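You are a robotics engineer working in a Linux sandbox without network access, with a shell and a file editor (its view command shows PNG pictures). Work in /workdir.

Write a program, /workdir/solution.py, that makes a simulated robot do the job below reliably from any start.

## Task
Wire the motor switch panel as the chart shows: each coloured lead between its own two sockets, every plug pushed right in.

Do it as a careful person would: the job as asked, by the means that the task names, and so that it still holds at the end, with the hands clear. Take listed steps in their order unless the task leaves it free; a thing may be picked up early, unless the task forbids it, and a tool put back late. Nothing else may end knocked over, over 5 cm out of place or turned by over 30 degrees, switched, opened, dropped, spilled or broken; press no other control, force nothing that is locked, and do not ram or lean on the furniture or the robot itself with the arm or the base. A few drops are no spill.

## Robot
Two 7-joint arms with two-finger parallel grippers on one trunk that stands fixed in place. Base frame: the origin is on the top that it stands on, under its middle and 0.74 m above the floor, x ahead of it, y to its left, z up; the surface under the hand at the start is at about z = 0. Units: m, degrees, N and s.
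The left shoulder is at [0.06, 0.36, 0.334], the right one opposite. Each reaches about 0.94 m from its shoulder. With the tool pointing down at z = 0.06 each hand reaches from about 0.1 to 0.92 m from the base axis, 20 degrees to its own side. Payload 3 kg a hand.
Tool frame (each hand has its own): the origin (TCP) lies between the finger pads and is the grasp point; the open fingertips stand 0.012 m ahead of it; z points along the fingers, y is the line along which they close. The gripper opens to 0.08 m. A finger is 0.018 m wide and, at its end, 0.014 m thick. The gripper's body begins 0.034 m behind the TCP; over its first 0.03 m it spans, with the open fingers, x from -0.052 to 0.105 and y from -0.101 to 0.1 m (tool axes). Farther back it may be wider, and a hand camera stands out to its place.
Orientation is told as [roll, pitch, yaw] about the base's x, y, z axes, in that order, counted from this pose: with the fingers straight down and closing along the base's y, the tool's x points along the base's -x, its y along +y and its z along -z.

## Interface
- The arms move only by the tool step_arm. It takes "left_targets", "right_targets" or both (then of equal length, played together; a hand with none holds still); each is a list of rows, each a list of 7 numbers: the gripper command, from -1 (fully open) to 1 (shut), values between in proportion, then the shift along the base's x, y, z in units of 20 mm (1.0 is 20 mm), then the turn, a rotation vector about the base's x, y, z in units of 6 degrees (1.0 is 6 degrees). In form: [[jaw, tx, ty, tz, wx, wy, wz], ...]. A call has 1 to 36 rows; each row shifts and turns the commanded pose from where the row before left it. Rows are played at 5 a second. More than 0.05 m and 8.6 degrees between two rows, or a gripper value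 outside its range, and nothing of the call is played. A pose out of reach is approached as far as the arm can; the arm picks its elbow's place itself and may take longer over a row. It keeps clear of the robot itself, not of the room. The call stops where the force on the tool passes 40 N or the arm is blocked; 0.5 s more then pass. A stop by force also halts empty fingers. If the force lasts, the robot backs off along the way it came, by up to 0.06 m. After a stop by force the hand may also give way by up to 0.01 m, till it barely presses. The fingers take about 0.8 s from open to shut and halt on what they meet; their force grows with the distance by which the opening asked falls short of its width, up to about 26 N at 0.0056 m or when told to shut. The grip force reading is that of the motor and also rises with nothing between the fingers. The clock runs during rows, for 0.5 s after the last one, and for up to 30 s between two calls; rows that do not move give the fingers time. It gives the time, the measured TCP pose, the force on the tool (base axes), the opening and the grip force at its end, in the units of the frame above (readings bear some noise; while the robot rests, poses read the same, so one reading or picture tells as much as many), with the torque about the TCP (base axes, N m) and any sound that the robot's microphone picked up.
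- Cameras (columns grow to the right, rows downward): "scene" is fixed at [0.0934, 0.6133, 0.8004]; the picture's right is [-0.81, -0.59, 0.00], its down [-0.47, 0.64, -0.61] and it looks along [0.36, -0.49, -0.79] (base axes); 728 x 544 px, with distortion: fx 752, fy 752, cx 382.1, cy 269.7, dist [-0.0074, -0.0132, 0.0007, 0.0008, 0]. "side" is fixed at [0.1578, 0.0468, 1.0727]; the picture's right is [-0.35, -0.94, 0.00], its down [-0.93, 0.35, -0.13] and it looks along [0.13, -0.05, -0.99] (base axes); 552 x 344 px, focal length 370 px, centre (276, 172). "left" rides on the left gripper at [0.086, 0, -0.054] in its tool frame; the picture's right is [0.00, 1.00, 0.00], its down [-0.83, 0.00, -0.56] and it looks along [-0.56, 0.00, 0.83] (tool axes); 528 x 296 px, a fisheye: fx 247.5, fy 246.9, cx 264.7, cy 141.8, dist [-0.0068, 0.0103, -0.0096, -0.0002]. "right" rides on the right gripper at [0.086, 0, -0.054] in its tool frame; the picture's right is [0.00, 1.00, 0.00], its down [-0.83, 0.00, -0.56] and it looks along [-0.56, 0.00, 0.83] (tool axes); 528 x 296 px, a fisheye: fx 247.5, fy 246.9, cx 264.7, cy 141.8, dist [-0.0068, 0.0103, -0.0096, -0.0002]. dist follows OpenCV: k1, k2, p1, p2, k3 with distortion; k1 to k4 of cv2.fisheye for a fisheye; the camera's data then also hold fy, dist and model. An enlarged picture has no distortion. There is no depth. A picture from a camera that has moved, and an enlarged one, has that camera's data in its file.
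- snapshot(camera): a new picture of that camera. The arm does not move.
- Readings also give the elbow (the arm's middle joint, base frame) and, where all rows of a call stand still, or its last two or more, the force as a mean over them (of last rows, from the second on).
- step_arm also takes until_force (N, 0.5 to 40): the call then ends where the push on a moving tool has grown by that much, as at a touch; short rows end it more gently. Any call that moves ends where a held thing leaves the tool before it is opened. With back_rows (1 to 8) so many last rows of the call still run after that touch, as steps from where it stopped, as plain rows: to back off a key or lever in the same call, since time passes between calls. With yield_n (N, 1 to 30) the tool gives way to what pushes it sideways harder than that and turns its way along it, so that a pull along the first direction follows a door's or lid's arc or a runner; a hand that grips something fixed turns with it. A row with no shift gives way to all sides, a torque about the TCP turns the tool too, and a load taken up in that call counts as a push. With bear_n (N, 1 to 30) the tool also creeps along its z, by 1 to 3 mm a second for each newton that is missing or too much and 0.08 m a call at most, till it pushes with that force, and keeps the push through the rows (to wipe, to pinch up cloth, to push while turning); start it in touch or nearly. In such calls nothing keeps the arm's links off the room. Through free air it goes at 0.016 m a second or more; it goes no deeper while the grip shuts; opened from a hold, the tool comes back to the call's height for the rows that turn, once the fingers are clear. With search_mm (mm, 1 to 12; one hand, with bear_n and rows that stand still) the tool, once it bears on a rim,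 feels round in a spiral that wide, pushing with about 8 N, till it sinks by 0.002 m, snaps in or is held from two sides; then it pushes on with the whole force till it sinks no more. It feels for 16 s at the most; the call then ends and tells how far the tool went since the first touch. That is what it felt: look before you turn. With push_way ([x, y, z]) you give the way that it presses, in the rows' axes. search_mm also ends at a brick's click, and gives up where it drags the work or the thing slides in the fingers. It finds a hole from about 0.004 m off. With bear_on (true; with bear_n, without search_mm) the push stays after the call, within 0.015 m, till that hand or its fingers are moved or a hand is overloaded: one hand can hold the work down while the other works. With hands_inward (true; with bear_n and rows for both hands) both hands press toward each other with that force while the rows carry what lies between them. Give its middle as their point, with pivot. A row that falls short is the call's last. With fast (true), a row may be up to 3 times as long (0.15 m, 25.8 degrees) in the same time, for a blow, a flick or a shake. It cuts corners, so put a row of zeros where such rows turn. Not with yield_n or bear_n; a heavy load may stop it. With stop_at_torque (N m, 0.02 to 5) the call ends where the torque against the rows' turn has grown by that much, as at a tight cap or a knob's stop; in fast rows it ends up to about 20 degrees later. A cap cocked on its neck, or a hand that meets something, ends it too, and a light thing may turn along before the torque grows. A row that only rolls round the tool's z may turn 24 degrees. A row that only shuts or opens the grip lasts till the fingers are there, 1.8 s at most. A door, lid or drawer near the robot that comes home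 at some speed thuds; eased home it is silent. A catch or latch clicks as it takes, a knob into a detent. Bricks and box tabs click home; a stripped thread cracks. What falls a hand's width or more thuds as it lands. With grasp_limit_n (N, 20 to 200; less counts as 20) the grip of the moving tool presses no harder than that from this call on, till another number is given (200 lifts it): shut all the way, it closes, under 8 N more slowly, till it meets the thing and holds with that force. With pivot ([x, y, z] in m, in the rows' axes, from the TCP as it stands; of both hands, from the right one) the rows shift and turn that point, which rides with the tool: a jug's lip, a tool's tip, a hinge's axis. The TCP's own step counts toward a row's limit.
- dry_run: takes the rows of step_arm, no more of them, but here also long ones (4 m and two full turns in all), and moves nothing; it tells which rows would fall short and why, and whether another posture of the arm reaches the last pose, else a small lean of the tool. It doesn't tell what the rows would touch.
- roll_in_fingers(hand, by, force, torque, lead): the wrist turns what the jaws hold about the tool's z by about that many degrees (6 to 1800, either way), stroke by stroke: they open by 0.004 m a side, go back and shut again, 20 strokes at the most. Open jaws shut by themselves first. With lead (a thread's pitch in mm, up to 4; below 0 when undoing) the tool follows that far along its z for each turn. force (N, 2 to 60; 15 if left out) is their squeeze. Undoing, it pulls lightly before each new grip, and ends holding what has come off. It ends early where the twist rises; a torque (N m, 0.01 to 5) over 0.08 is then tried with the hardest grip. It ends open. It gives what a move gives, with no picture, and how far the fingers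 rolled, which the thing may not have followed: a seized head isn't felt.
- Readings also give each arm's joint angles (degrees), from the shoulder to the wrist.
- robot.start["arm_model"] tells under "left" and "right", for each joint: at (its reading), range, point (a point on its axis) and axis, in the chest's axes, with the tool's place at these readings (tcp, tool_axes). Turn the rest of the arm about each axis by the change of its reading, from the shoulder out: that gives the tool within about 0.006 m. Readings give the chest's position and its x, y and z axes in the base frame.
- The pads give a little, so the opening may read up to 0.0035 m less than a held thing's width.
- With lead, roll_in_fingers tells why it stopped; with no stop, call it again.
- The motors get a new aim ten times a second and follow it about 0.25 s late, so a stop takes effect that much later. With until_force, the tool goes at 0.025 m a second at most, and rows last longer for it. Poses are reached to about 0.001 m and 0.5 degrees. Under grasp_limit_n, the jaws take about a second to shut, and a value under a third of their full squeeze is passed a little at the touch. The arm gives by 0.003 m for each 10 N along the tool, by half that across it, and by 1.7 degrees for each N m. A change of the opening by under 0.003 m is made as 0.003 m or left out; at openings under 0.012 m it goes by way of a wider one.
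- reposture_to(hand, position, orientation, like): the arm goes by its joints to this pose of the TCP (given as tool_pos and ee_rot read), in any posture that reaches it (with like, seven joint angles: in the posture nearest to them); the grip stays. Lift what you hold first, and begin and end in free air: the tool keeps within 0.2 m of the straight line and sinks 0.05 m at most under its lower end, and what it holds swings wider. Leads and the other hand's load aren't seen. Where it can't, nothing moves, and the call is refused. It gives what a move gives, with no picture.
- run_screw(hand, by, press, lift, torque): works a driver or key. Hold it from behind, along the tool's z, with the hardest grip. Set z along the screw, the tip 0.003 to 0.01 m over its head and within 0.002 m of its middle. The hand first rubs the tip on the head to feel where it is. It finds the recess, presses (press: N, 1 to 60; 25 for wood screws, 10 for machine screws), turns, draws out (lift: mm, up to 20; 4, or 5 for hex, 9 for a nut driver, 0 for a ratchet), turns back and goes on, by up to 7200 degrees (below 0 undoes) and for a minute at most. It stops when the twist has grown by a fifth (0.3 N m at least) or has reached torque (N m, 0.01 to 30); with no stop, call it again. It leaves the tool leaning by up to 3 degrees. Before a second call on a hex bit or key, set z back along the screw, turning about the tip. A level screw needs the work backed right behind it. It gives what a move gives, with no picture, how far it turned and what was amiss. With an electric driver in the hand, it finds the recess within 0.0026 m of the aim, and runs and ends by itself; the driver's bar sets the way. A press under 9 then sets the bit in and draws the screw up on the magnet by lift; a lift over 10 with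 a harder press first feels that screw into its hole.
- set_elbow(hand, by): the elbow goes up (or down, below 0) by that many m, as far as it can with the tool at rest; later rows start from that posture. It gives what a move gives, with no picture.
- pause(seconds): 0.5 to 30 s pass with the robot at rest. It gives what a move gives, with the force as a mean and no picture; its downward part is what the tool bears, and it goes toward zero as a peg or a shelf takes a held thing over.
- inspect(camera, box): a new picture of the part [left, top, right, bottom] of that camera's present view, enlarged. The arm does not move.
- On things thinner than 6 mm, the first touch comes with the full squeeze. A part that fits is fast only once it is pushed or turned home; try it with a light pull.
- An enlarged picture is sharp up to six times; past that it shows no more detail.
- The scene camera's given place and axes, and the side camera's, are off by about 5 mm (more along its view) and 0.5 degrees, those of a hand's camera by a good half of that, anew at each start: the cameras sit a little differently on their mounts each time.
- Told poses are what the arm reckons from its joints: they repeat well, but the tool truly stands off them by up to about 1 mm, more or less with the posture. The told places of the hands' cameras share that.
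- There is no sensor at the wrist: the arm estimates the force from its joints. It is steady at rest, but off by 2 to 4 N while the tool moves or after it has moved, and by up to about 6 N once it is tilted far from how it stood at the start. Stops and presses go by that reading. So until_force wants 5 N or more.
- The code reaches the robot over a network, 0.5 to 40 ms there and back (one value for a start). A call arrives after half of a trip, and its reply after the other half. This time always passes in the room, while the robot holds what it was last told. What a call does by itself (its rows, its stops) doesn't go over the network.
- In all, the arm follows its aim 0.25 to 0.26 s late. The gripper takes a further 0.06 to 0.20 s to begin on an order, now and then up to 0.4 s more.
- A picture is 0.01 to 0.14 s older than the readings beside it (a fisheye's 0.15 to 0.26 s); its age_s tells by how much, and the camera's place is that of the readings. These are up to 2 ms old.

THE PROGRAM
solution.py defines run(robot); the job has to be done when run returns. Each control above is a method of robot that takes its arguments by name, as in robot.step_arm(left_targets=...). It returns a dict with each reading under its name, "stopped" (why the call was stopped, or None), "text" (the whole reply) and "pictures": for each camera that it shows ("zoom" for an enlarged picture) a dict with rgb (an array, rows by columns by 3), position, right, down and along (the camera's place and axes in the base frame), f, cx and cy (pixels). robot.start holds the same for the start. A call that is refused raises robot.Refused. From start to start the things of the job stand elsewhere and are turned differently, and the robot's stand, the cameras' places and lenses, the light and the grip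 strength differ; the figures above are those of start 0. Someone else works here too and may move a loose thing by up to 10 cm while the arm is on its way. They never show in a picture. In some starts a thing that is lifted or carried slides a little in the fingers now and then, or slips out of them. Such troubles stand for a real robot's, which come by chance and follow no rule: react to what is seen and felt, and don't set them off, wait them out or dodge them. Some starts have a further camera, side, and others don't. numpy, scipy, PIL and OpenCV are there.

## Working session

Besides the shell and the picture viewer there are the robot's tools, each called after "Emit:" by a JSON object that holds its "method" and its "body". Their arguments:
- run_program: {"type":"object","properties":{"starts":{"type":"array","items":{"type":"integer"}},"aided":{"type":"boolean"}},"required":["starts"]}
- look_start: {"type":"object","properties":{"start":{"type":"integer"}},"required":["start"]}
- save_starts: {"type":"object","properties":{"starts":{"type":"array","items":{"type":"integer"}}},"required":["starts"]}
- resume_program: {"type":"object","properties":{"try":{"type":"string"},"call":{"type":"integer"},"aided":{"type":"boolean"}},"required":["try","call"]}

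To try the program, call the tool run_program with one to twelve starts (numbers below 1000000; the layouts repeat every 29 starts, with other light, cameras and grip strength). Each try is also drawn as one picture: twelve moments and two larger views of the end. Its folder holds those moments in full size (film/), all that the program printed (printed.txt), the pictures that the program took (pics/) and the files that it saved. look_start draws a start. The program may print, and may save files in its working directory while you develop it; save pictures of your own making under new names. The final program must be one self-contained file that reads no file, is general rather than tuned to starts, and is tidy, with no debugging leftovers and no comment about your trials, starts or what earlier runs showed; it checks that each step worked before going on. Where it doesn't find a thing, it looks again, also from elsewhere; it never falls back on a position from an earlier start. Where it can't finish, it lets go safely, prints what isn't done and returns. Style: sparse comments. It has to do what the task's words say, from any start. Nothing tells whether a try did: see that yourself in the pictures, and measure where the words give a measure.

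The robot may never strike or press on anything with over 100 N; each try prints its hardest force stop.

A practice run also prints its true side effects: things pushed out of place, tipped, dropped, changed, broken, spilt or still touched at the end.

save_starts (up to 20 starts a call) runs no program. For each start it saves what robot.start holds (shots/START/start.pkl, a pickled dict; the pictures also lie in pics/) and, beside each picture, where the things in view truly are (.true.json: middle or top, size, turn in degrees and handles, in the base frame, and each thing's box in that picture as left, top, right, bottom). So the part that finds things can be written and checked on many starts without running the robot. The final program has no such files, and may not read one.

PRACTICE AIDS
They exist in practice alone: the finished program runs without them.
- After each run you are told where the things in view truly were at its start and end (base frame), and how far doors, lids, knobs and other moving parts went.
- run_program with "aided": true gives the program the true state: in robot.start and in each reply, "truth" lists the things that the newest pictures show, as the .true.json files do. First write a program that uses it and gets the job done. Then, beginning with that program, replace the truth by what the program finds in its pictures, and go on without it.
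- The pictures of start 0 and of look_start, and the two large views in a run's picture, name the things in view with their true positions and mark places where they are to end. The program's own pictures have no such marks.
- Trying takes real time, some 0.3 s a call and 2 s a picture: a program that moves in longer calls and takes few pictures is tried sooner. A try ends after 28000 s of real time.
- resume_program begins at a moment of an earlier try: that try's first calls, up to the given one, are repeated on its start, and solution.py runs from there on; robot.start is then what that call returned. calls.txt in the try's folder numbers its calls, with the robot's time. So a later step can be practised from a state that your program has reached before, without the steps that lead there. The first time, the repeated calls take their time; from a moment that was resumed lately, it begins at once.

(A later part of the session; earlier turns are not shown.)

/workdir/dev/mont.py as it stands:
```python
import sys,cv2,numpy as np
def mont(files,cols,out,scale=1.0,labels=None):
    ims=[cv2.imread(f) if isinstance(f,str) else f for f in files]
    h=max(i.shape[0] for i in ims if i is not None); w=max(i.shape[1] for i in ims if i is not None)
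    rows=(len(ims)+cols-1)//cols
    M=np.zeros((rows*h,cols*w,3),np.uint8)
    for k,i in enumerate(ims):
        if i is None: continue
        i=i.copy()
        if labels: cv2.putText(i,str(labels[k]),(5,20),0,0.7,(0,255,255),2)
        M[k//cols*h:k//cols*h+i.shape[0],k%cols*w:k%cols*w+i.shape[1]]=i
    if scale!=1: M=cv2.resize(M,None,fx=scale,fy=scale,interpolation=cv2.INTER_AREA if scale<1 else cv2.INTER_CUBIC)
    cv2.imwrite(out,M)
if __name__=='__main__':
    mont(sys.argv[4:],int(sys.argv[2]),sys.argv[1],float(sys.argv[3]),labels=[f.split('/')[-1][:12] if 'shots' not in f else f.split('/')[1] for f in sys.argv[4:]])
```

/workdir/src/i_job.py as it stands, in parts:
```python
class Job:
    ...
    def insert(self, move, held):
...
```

View /workdir/tmp/ends_069.png

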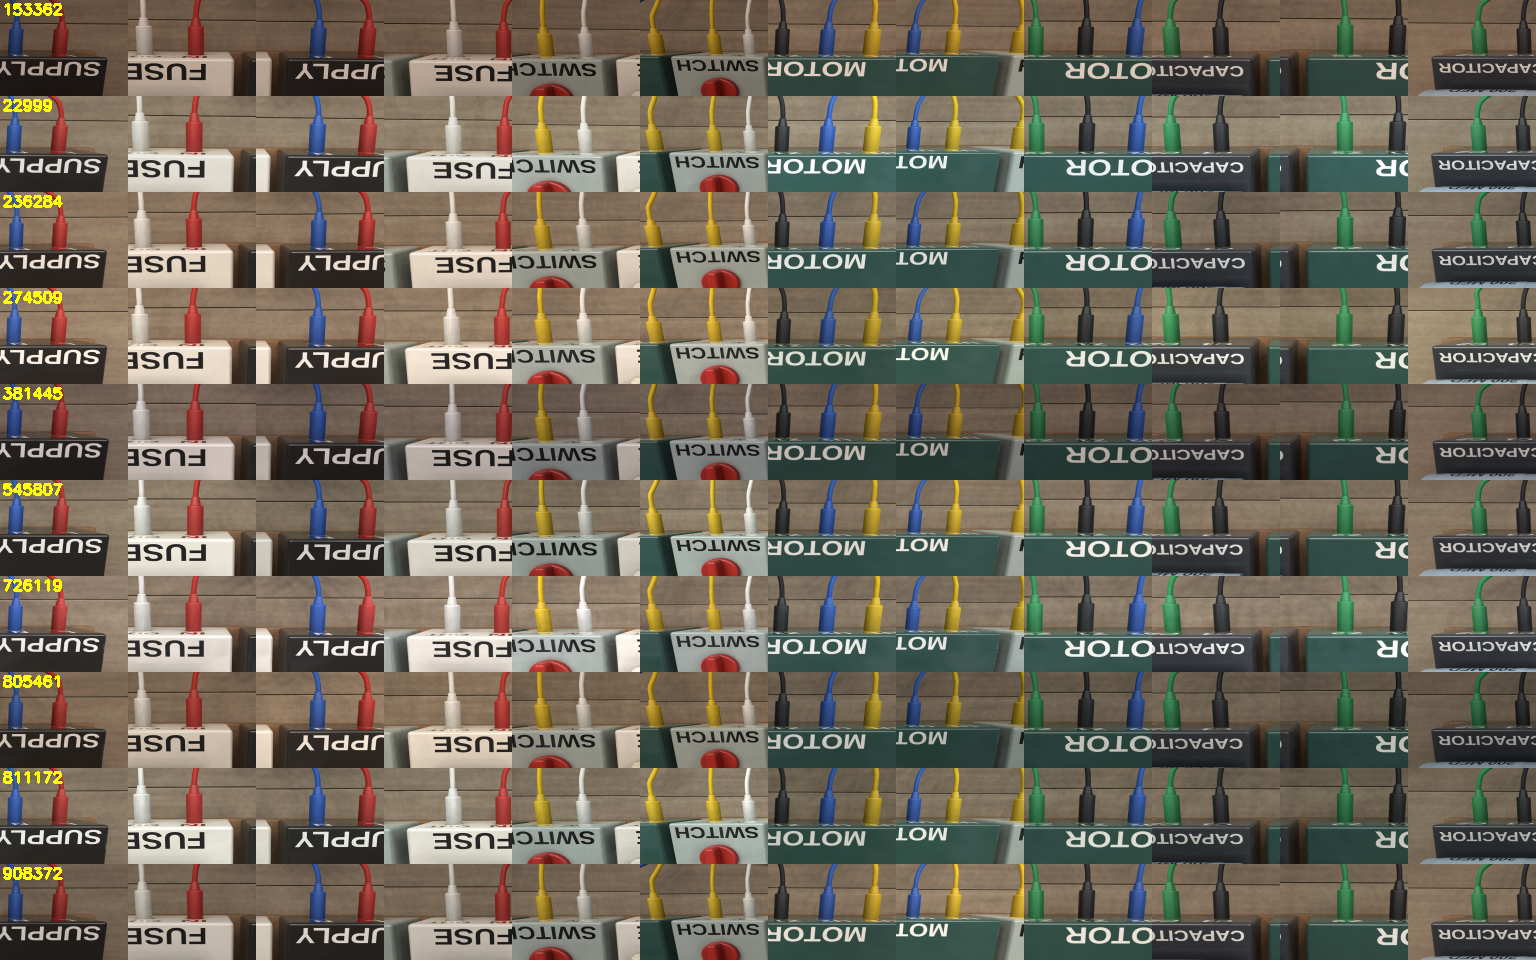

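View /workdir/tmp/ends_070.png

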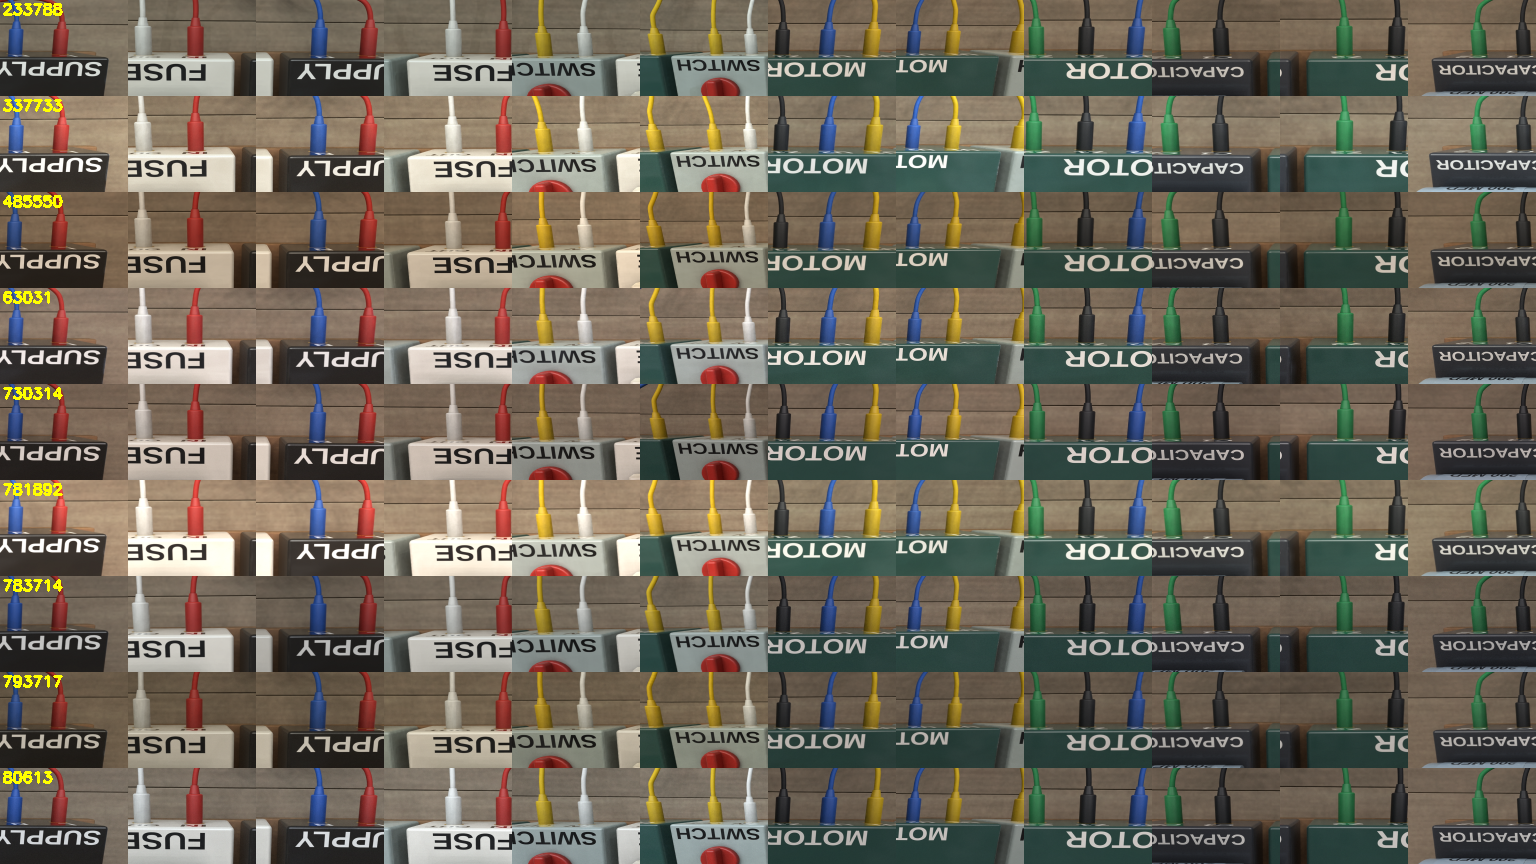

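```bash
cd /workdir && cmp solution.py tmp/final_068.py && cmp solution.py runs/070_start781892/solution.py && echo same; grep -n "#" solution.py | cut -c1-150; grep -n -i -E "open\(|pickle|truth|NOTE|imwrite|trial|sleep" solution.py; grep -n "print(" solution.py | cut -c1-140; grep -c "Trying again" runs/0{68,69,70}_*/printed.txt | grep -v ":0"
```

```text
same
15:# Sockets from left to right, measured along the panel from its middle.
21:# A plug along its axis, from its middle: pin tip, barrel front and rear.
118:    # Edges in mm (outward from the pad, along the tool), with the brighter side on their left.
444:# The gripper's body, the box at its front and its camera, in tool axes.
693:            # A hand that goes toward the other one lets that one leave first.
768:# kind tells what is gripped: a loose "plug", the "cable", or a plug that is "seated" in the socket source.
769:# The rest of the lead lies to that side of it. The fingers come down run_in behind it and slide along it.
771:# A place in the panel's frame for what is gripped: before a socket, or on the table if socket is None.
775:# The hand's pitch, how far it grips behind the usual place, and the cost of doing so.
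779:# How a hanging lead is laid down: the hand's places (u, v toward the lead's side, z) from the goal's foot.
824:        # A cable keeps a kink behind the plug that it hung from, and lies down best if that one is taken again.
1287:                # A plug that is askew in the grip jams; let go, it lines up with its socket.
1295:            # The snap comes just short of the bottom.
1384:        # Farther back, a plug from before a socket would come to lie across the long lead.
569:        """Notes from an enlarged picture where one of the leads passes over the other and interrupts its colour."""
1083:        print("Going on without calibration of these hand cameras:", ", ".join(unsure))
1461:                print("Trying again:", trouble)
1485:        print("Giving up:", trouble)
1488:    print("Not done: " + "; ".join(undone) if undone else "All six leads are wired and every plug is right in.")
runs/068_start242567/printed.txt:1
runs/070_start233788/printed.txt:3
```

```bash
cd /workdir && python3 - <<'E'
import sys,os,cv2
sys.path.insert(0,'/workdir/dev')
from mont import mont
P='/workdir/runs/070_start233788/pics/'
n=sorted(f for f in os.listdir(P) if f.endswith(('left.png','right.png')) and not f.startswith('000'))
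print(len(n),' '.join(n))
n=n[-36:]
mont([cv2.resize(cv2.imread(P+f),(396,222)) for f in n],4,'/workdir/tmp/a.png',1,n)
E
```

```text
63 002_left.png 003_right.png 006_left.png 007_right.png 009_right.png 012_left.png 013_right.png 019_right.png 035_left.png 036_right.png 041_right.png 056_left.png 057_right.png 063_left.png 078_left.png 079_right.png 083_left.png 103_left.png 104_right.png 108_right.png 127_left.png 128_right.png 132_right.png 156_left.png 157_right.png 161_left.png 179_left.png 180_right.png 184_left.png 205_left.png 206_right.png 209_right.png 227_left.png 228_right.png 232_left.png 253_left.png 254_right.png 257_left.png 275_left.png 276_right.png 279_right.png 301_left.png 302_right.png 305_right.png 323_left.png 324_right.png 327_left.png 361_left.png 362_right.png 365_right.png 372_left.png 373_right.png 389_left.png 390_right.png 394_right.png 421_left.png 422_right.png 425_left.png 446_left.png 447_right.png 450_left.png 468_left.png 469_right.png
```

View /workdir/tmp/a.png

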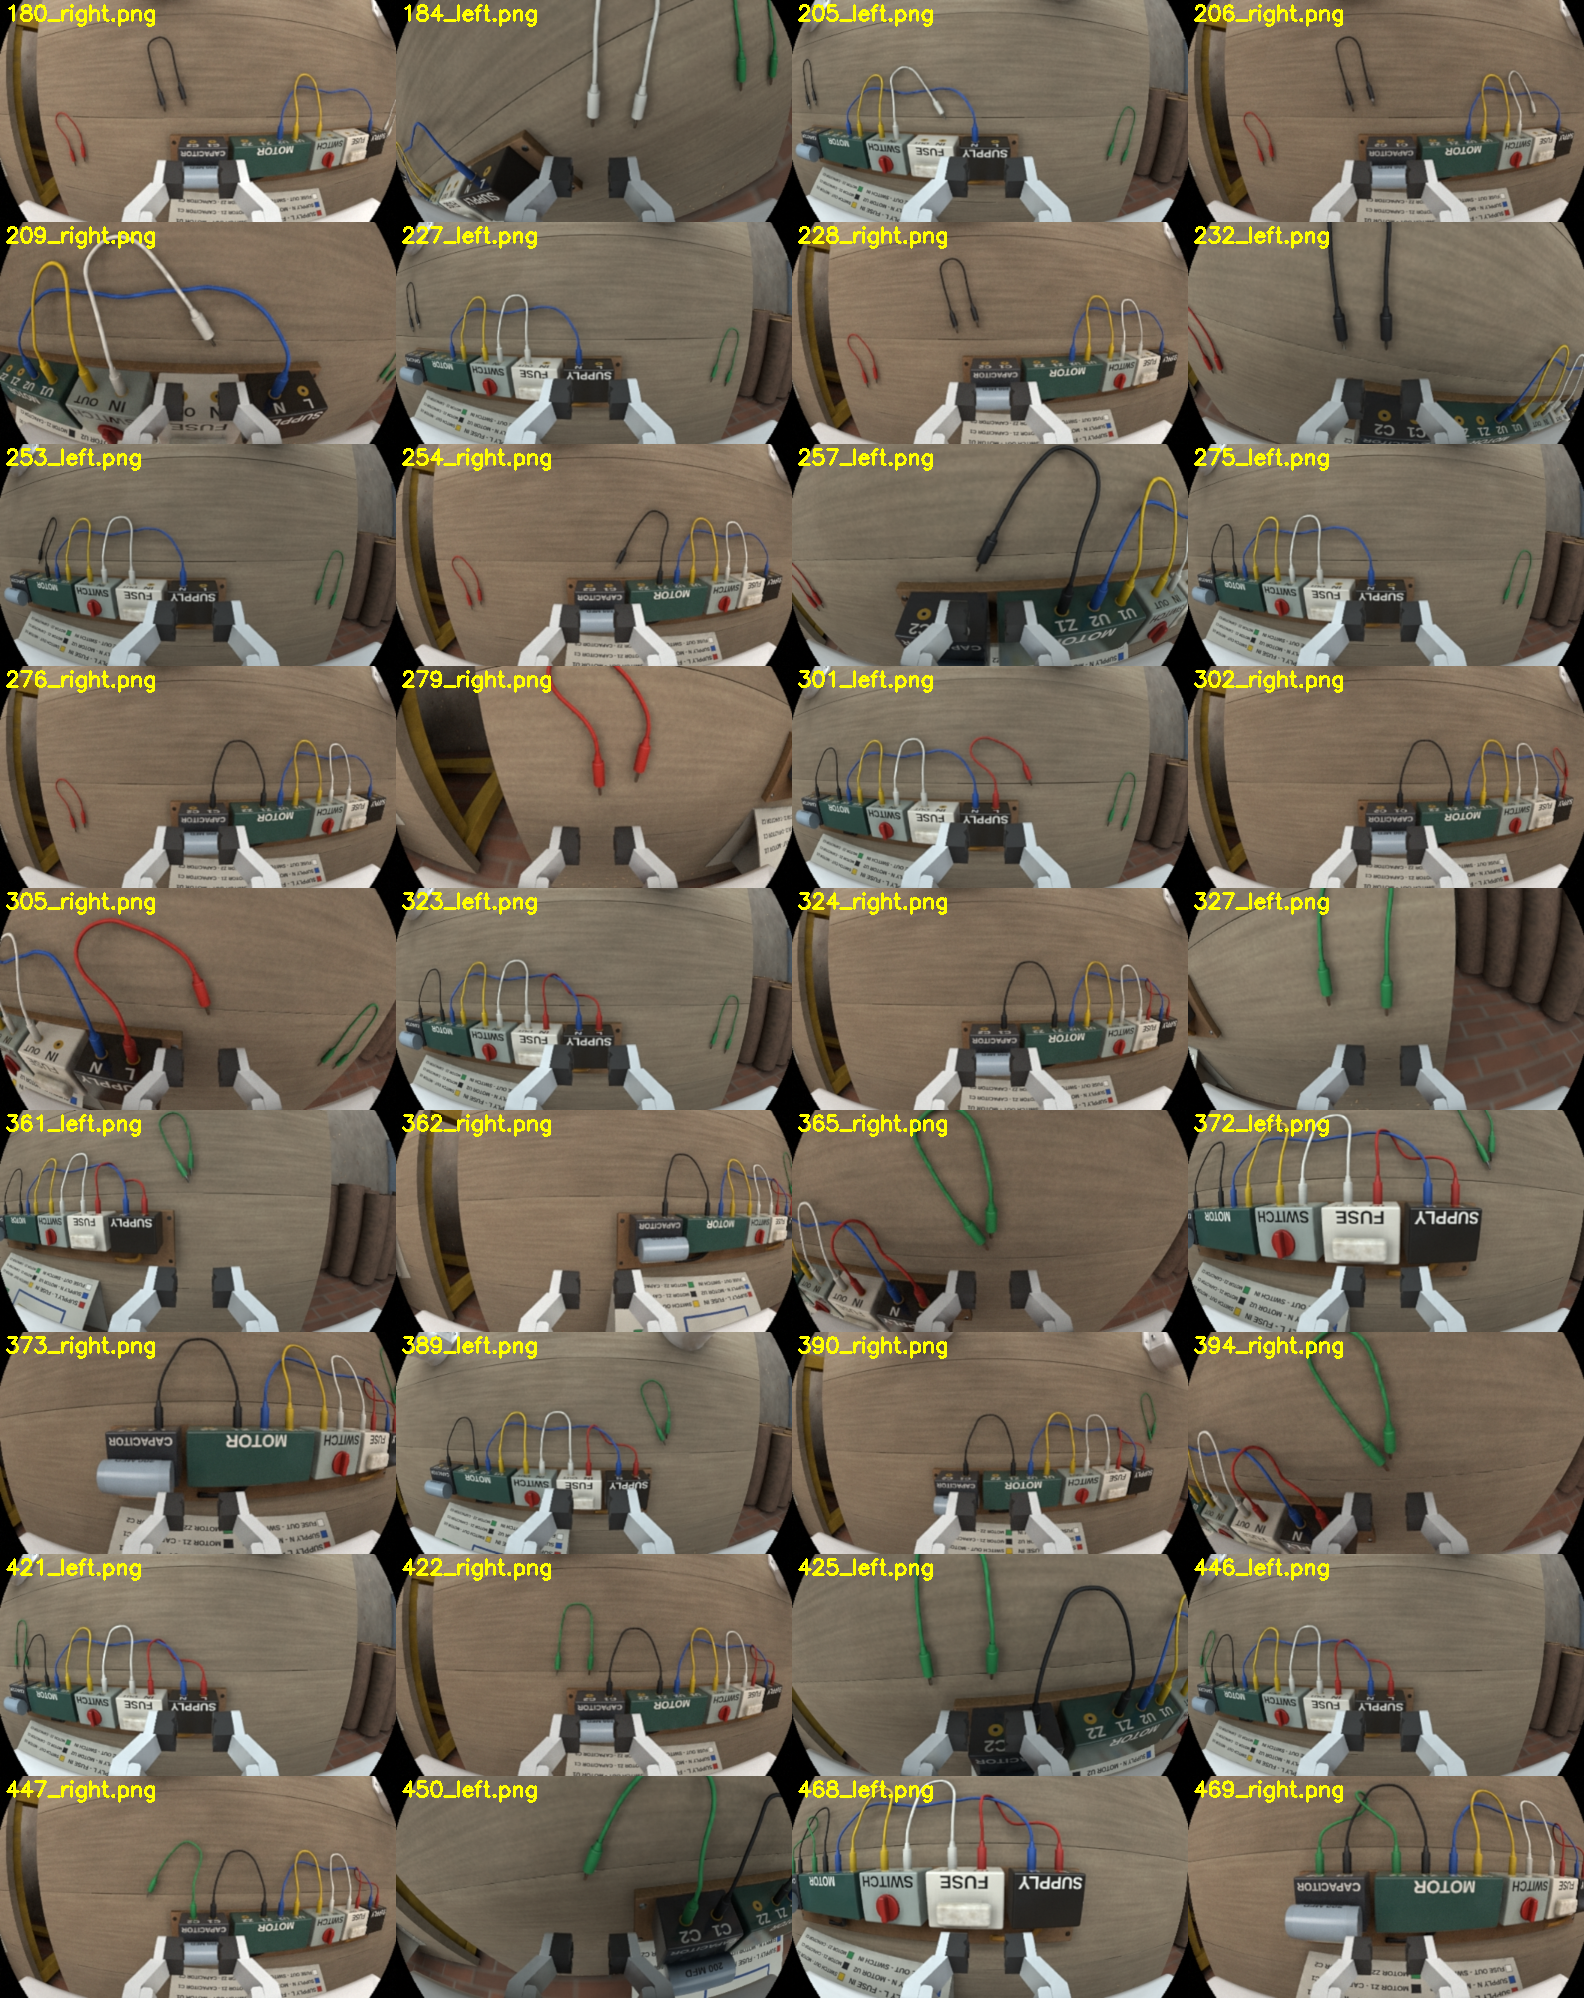

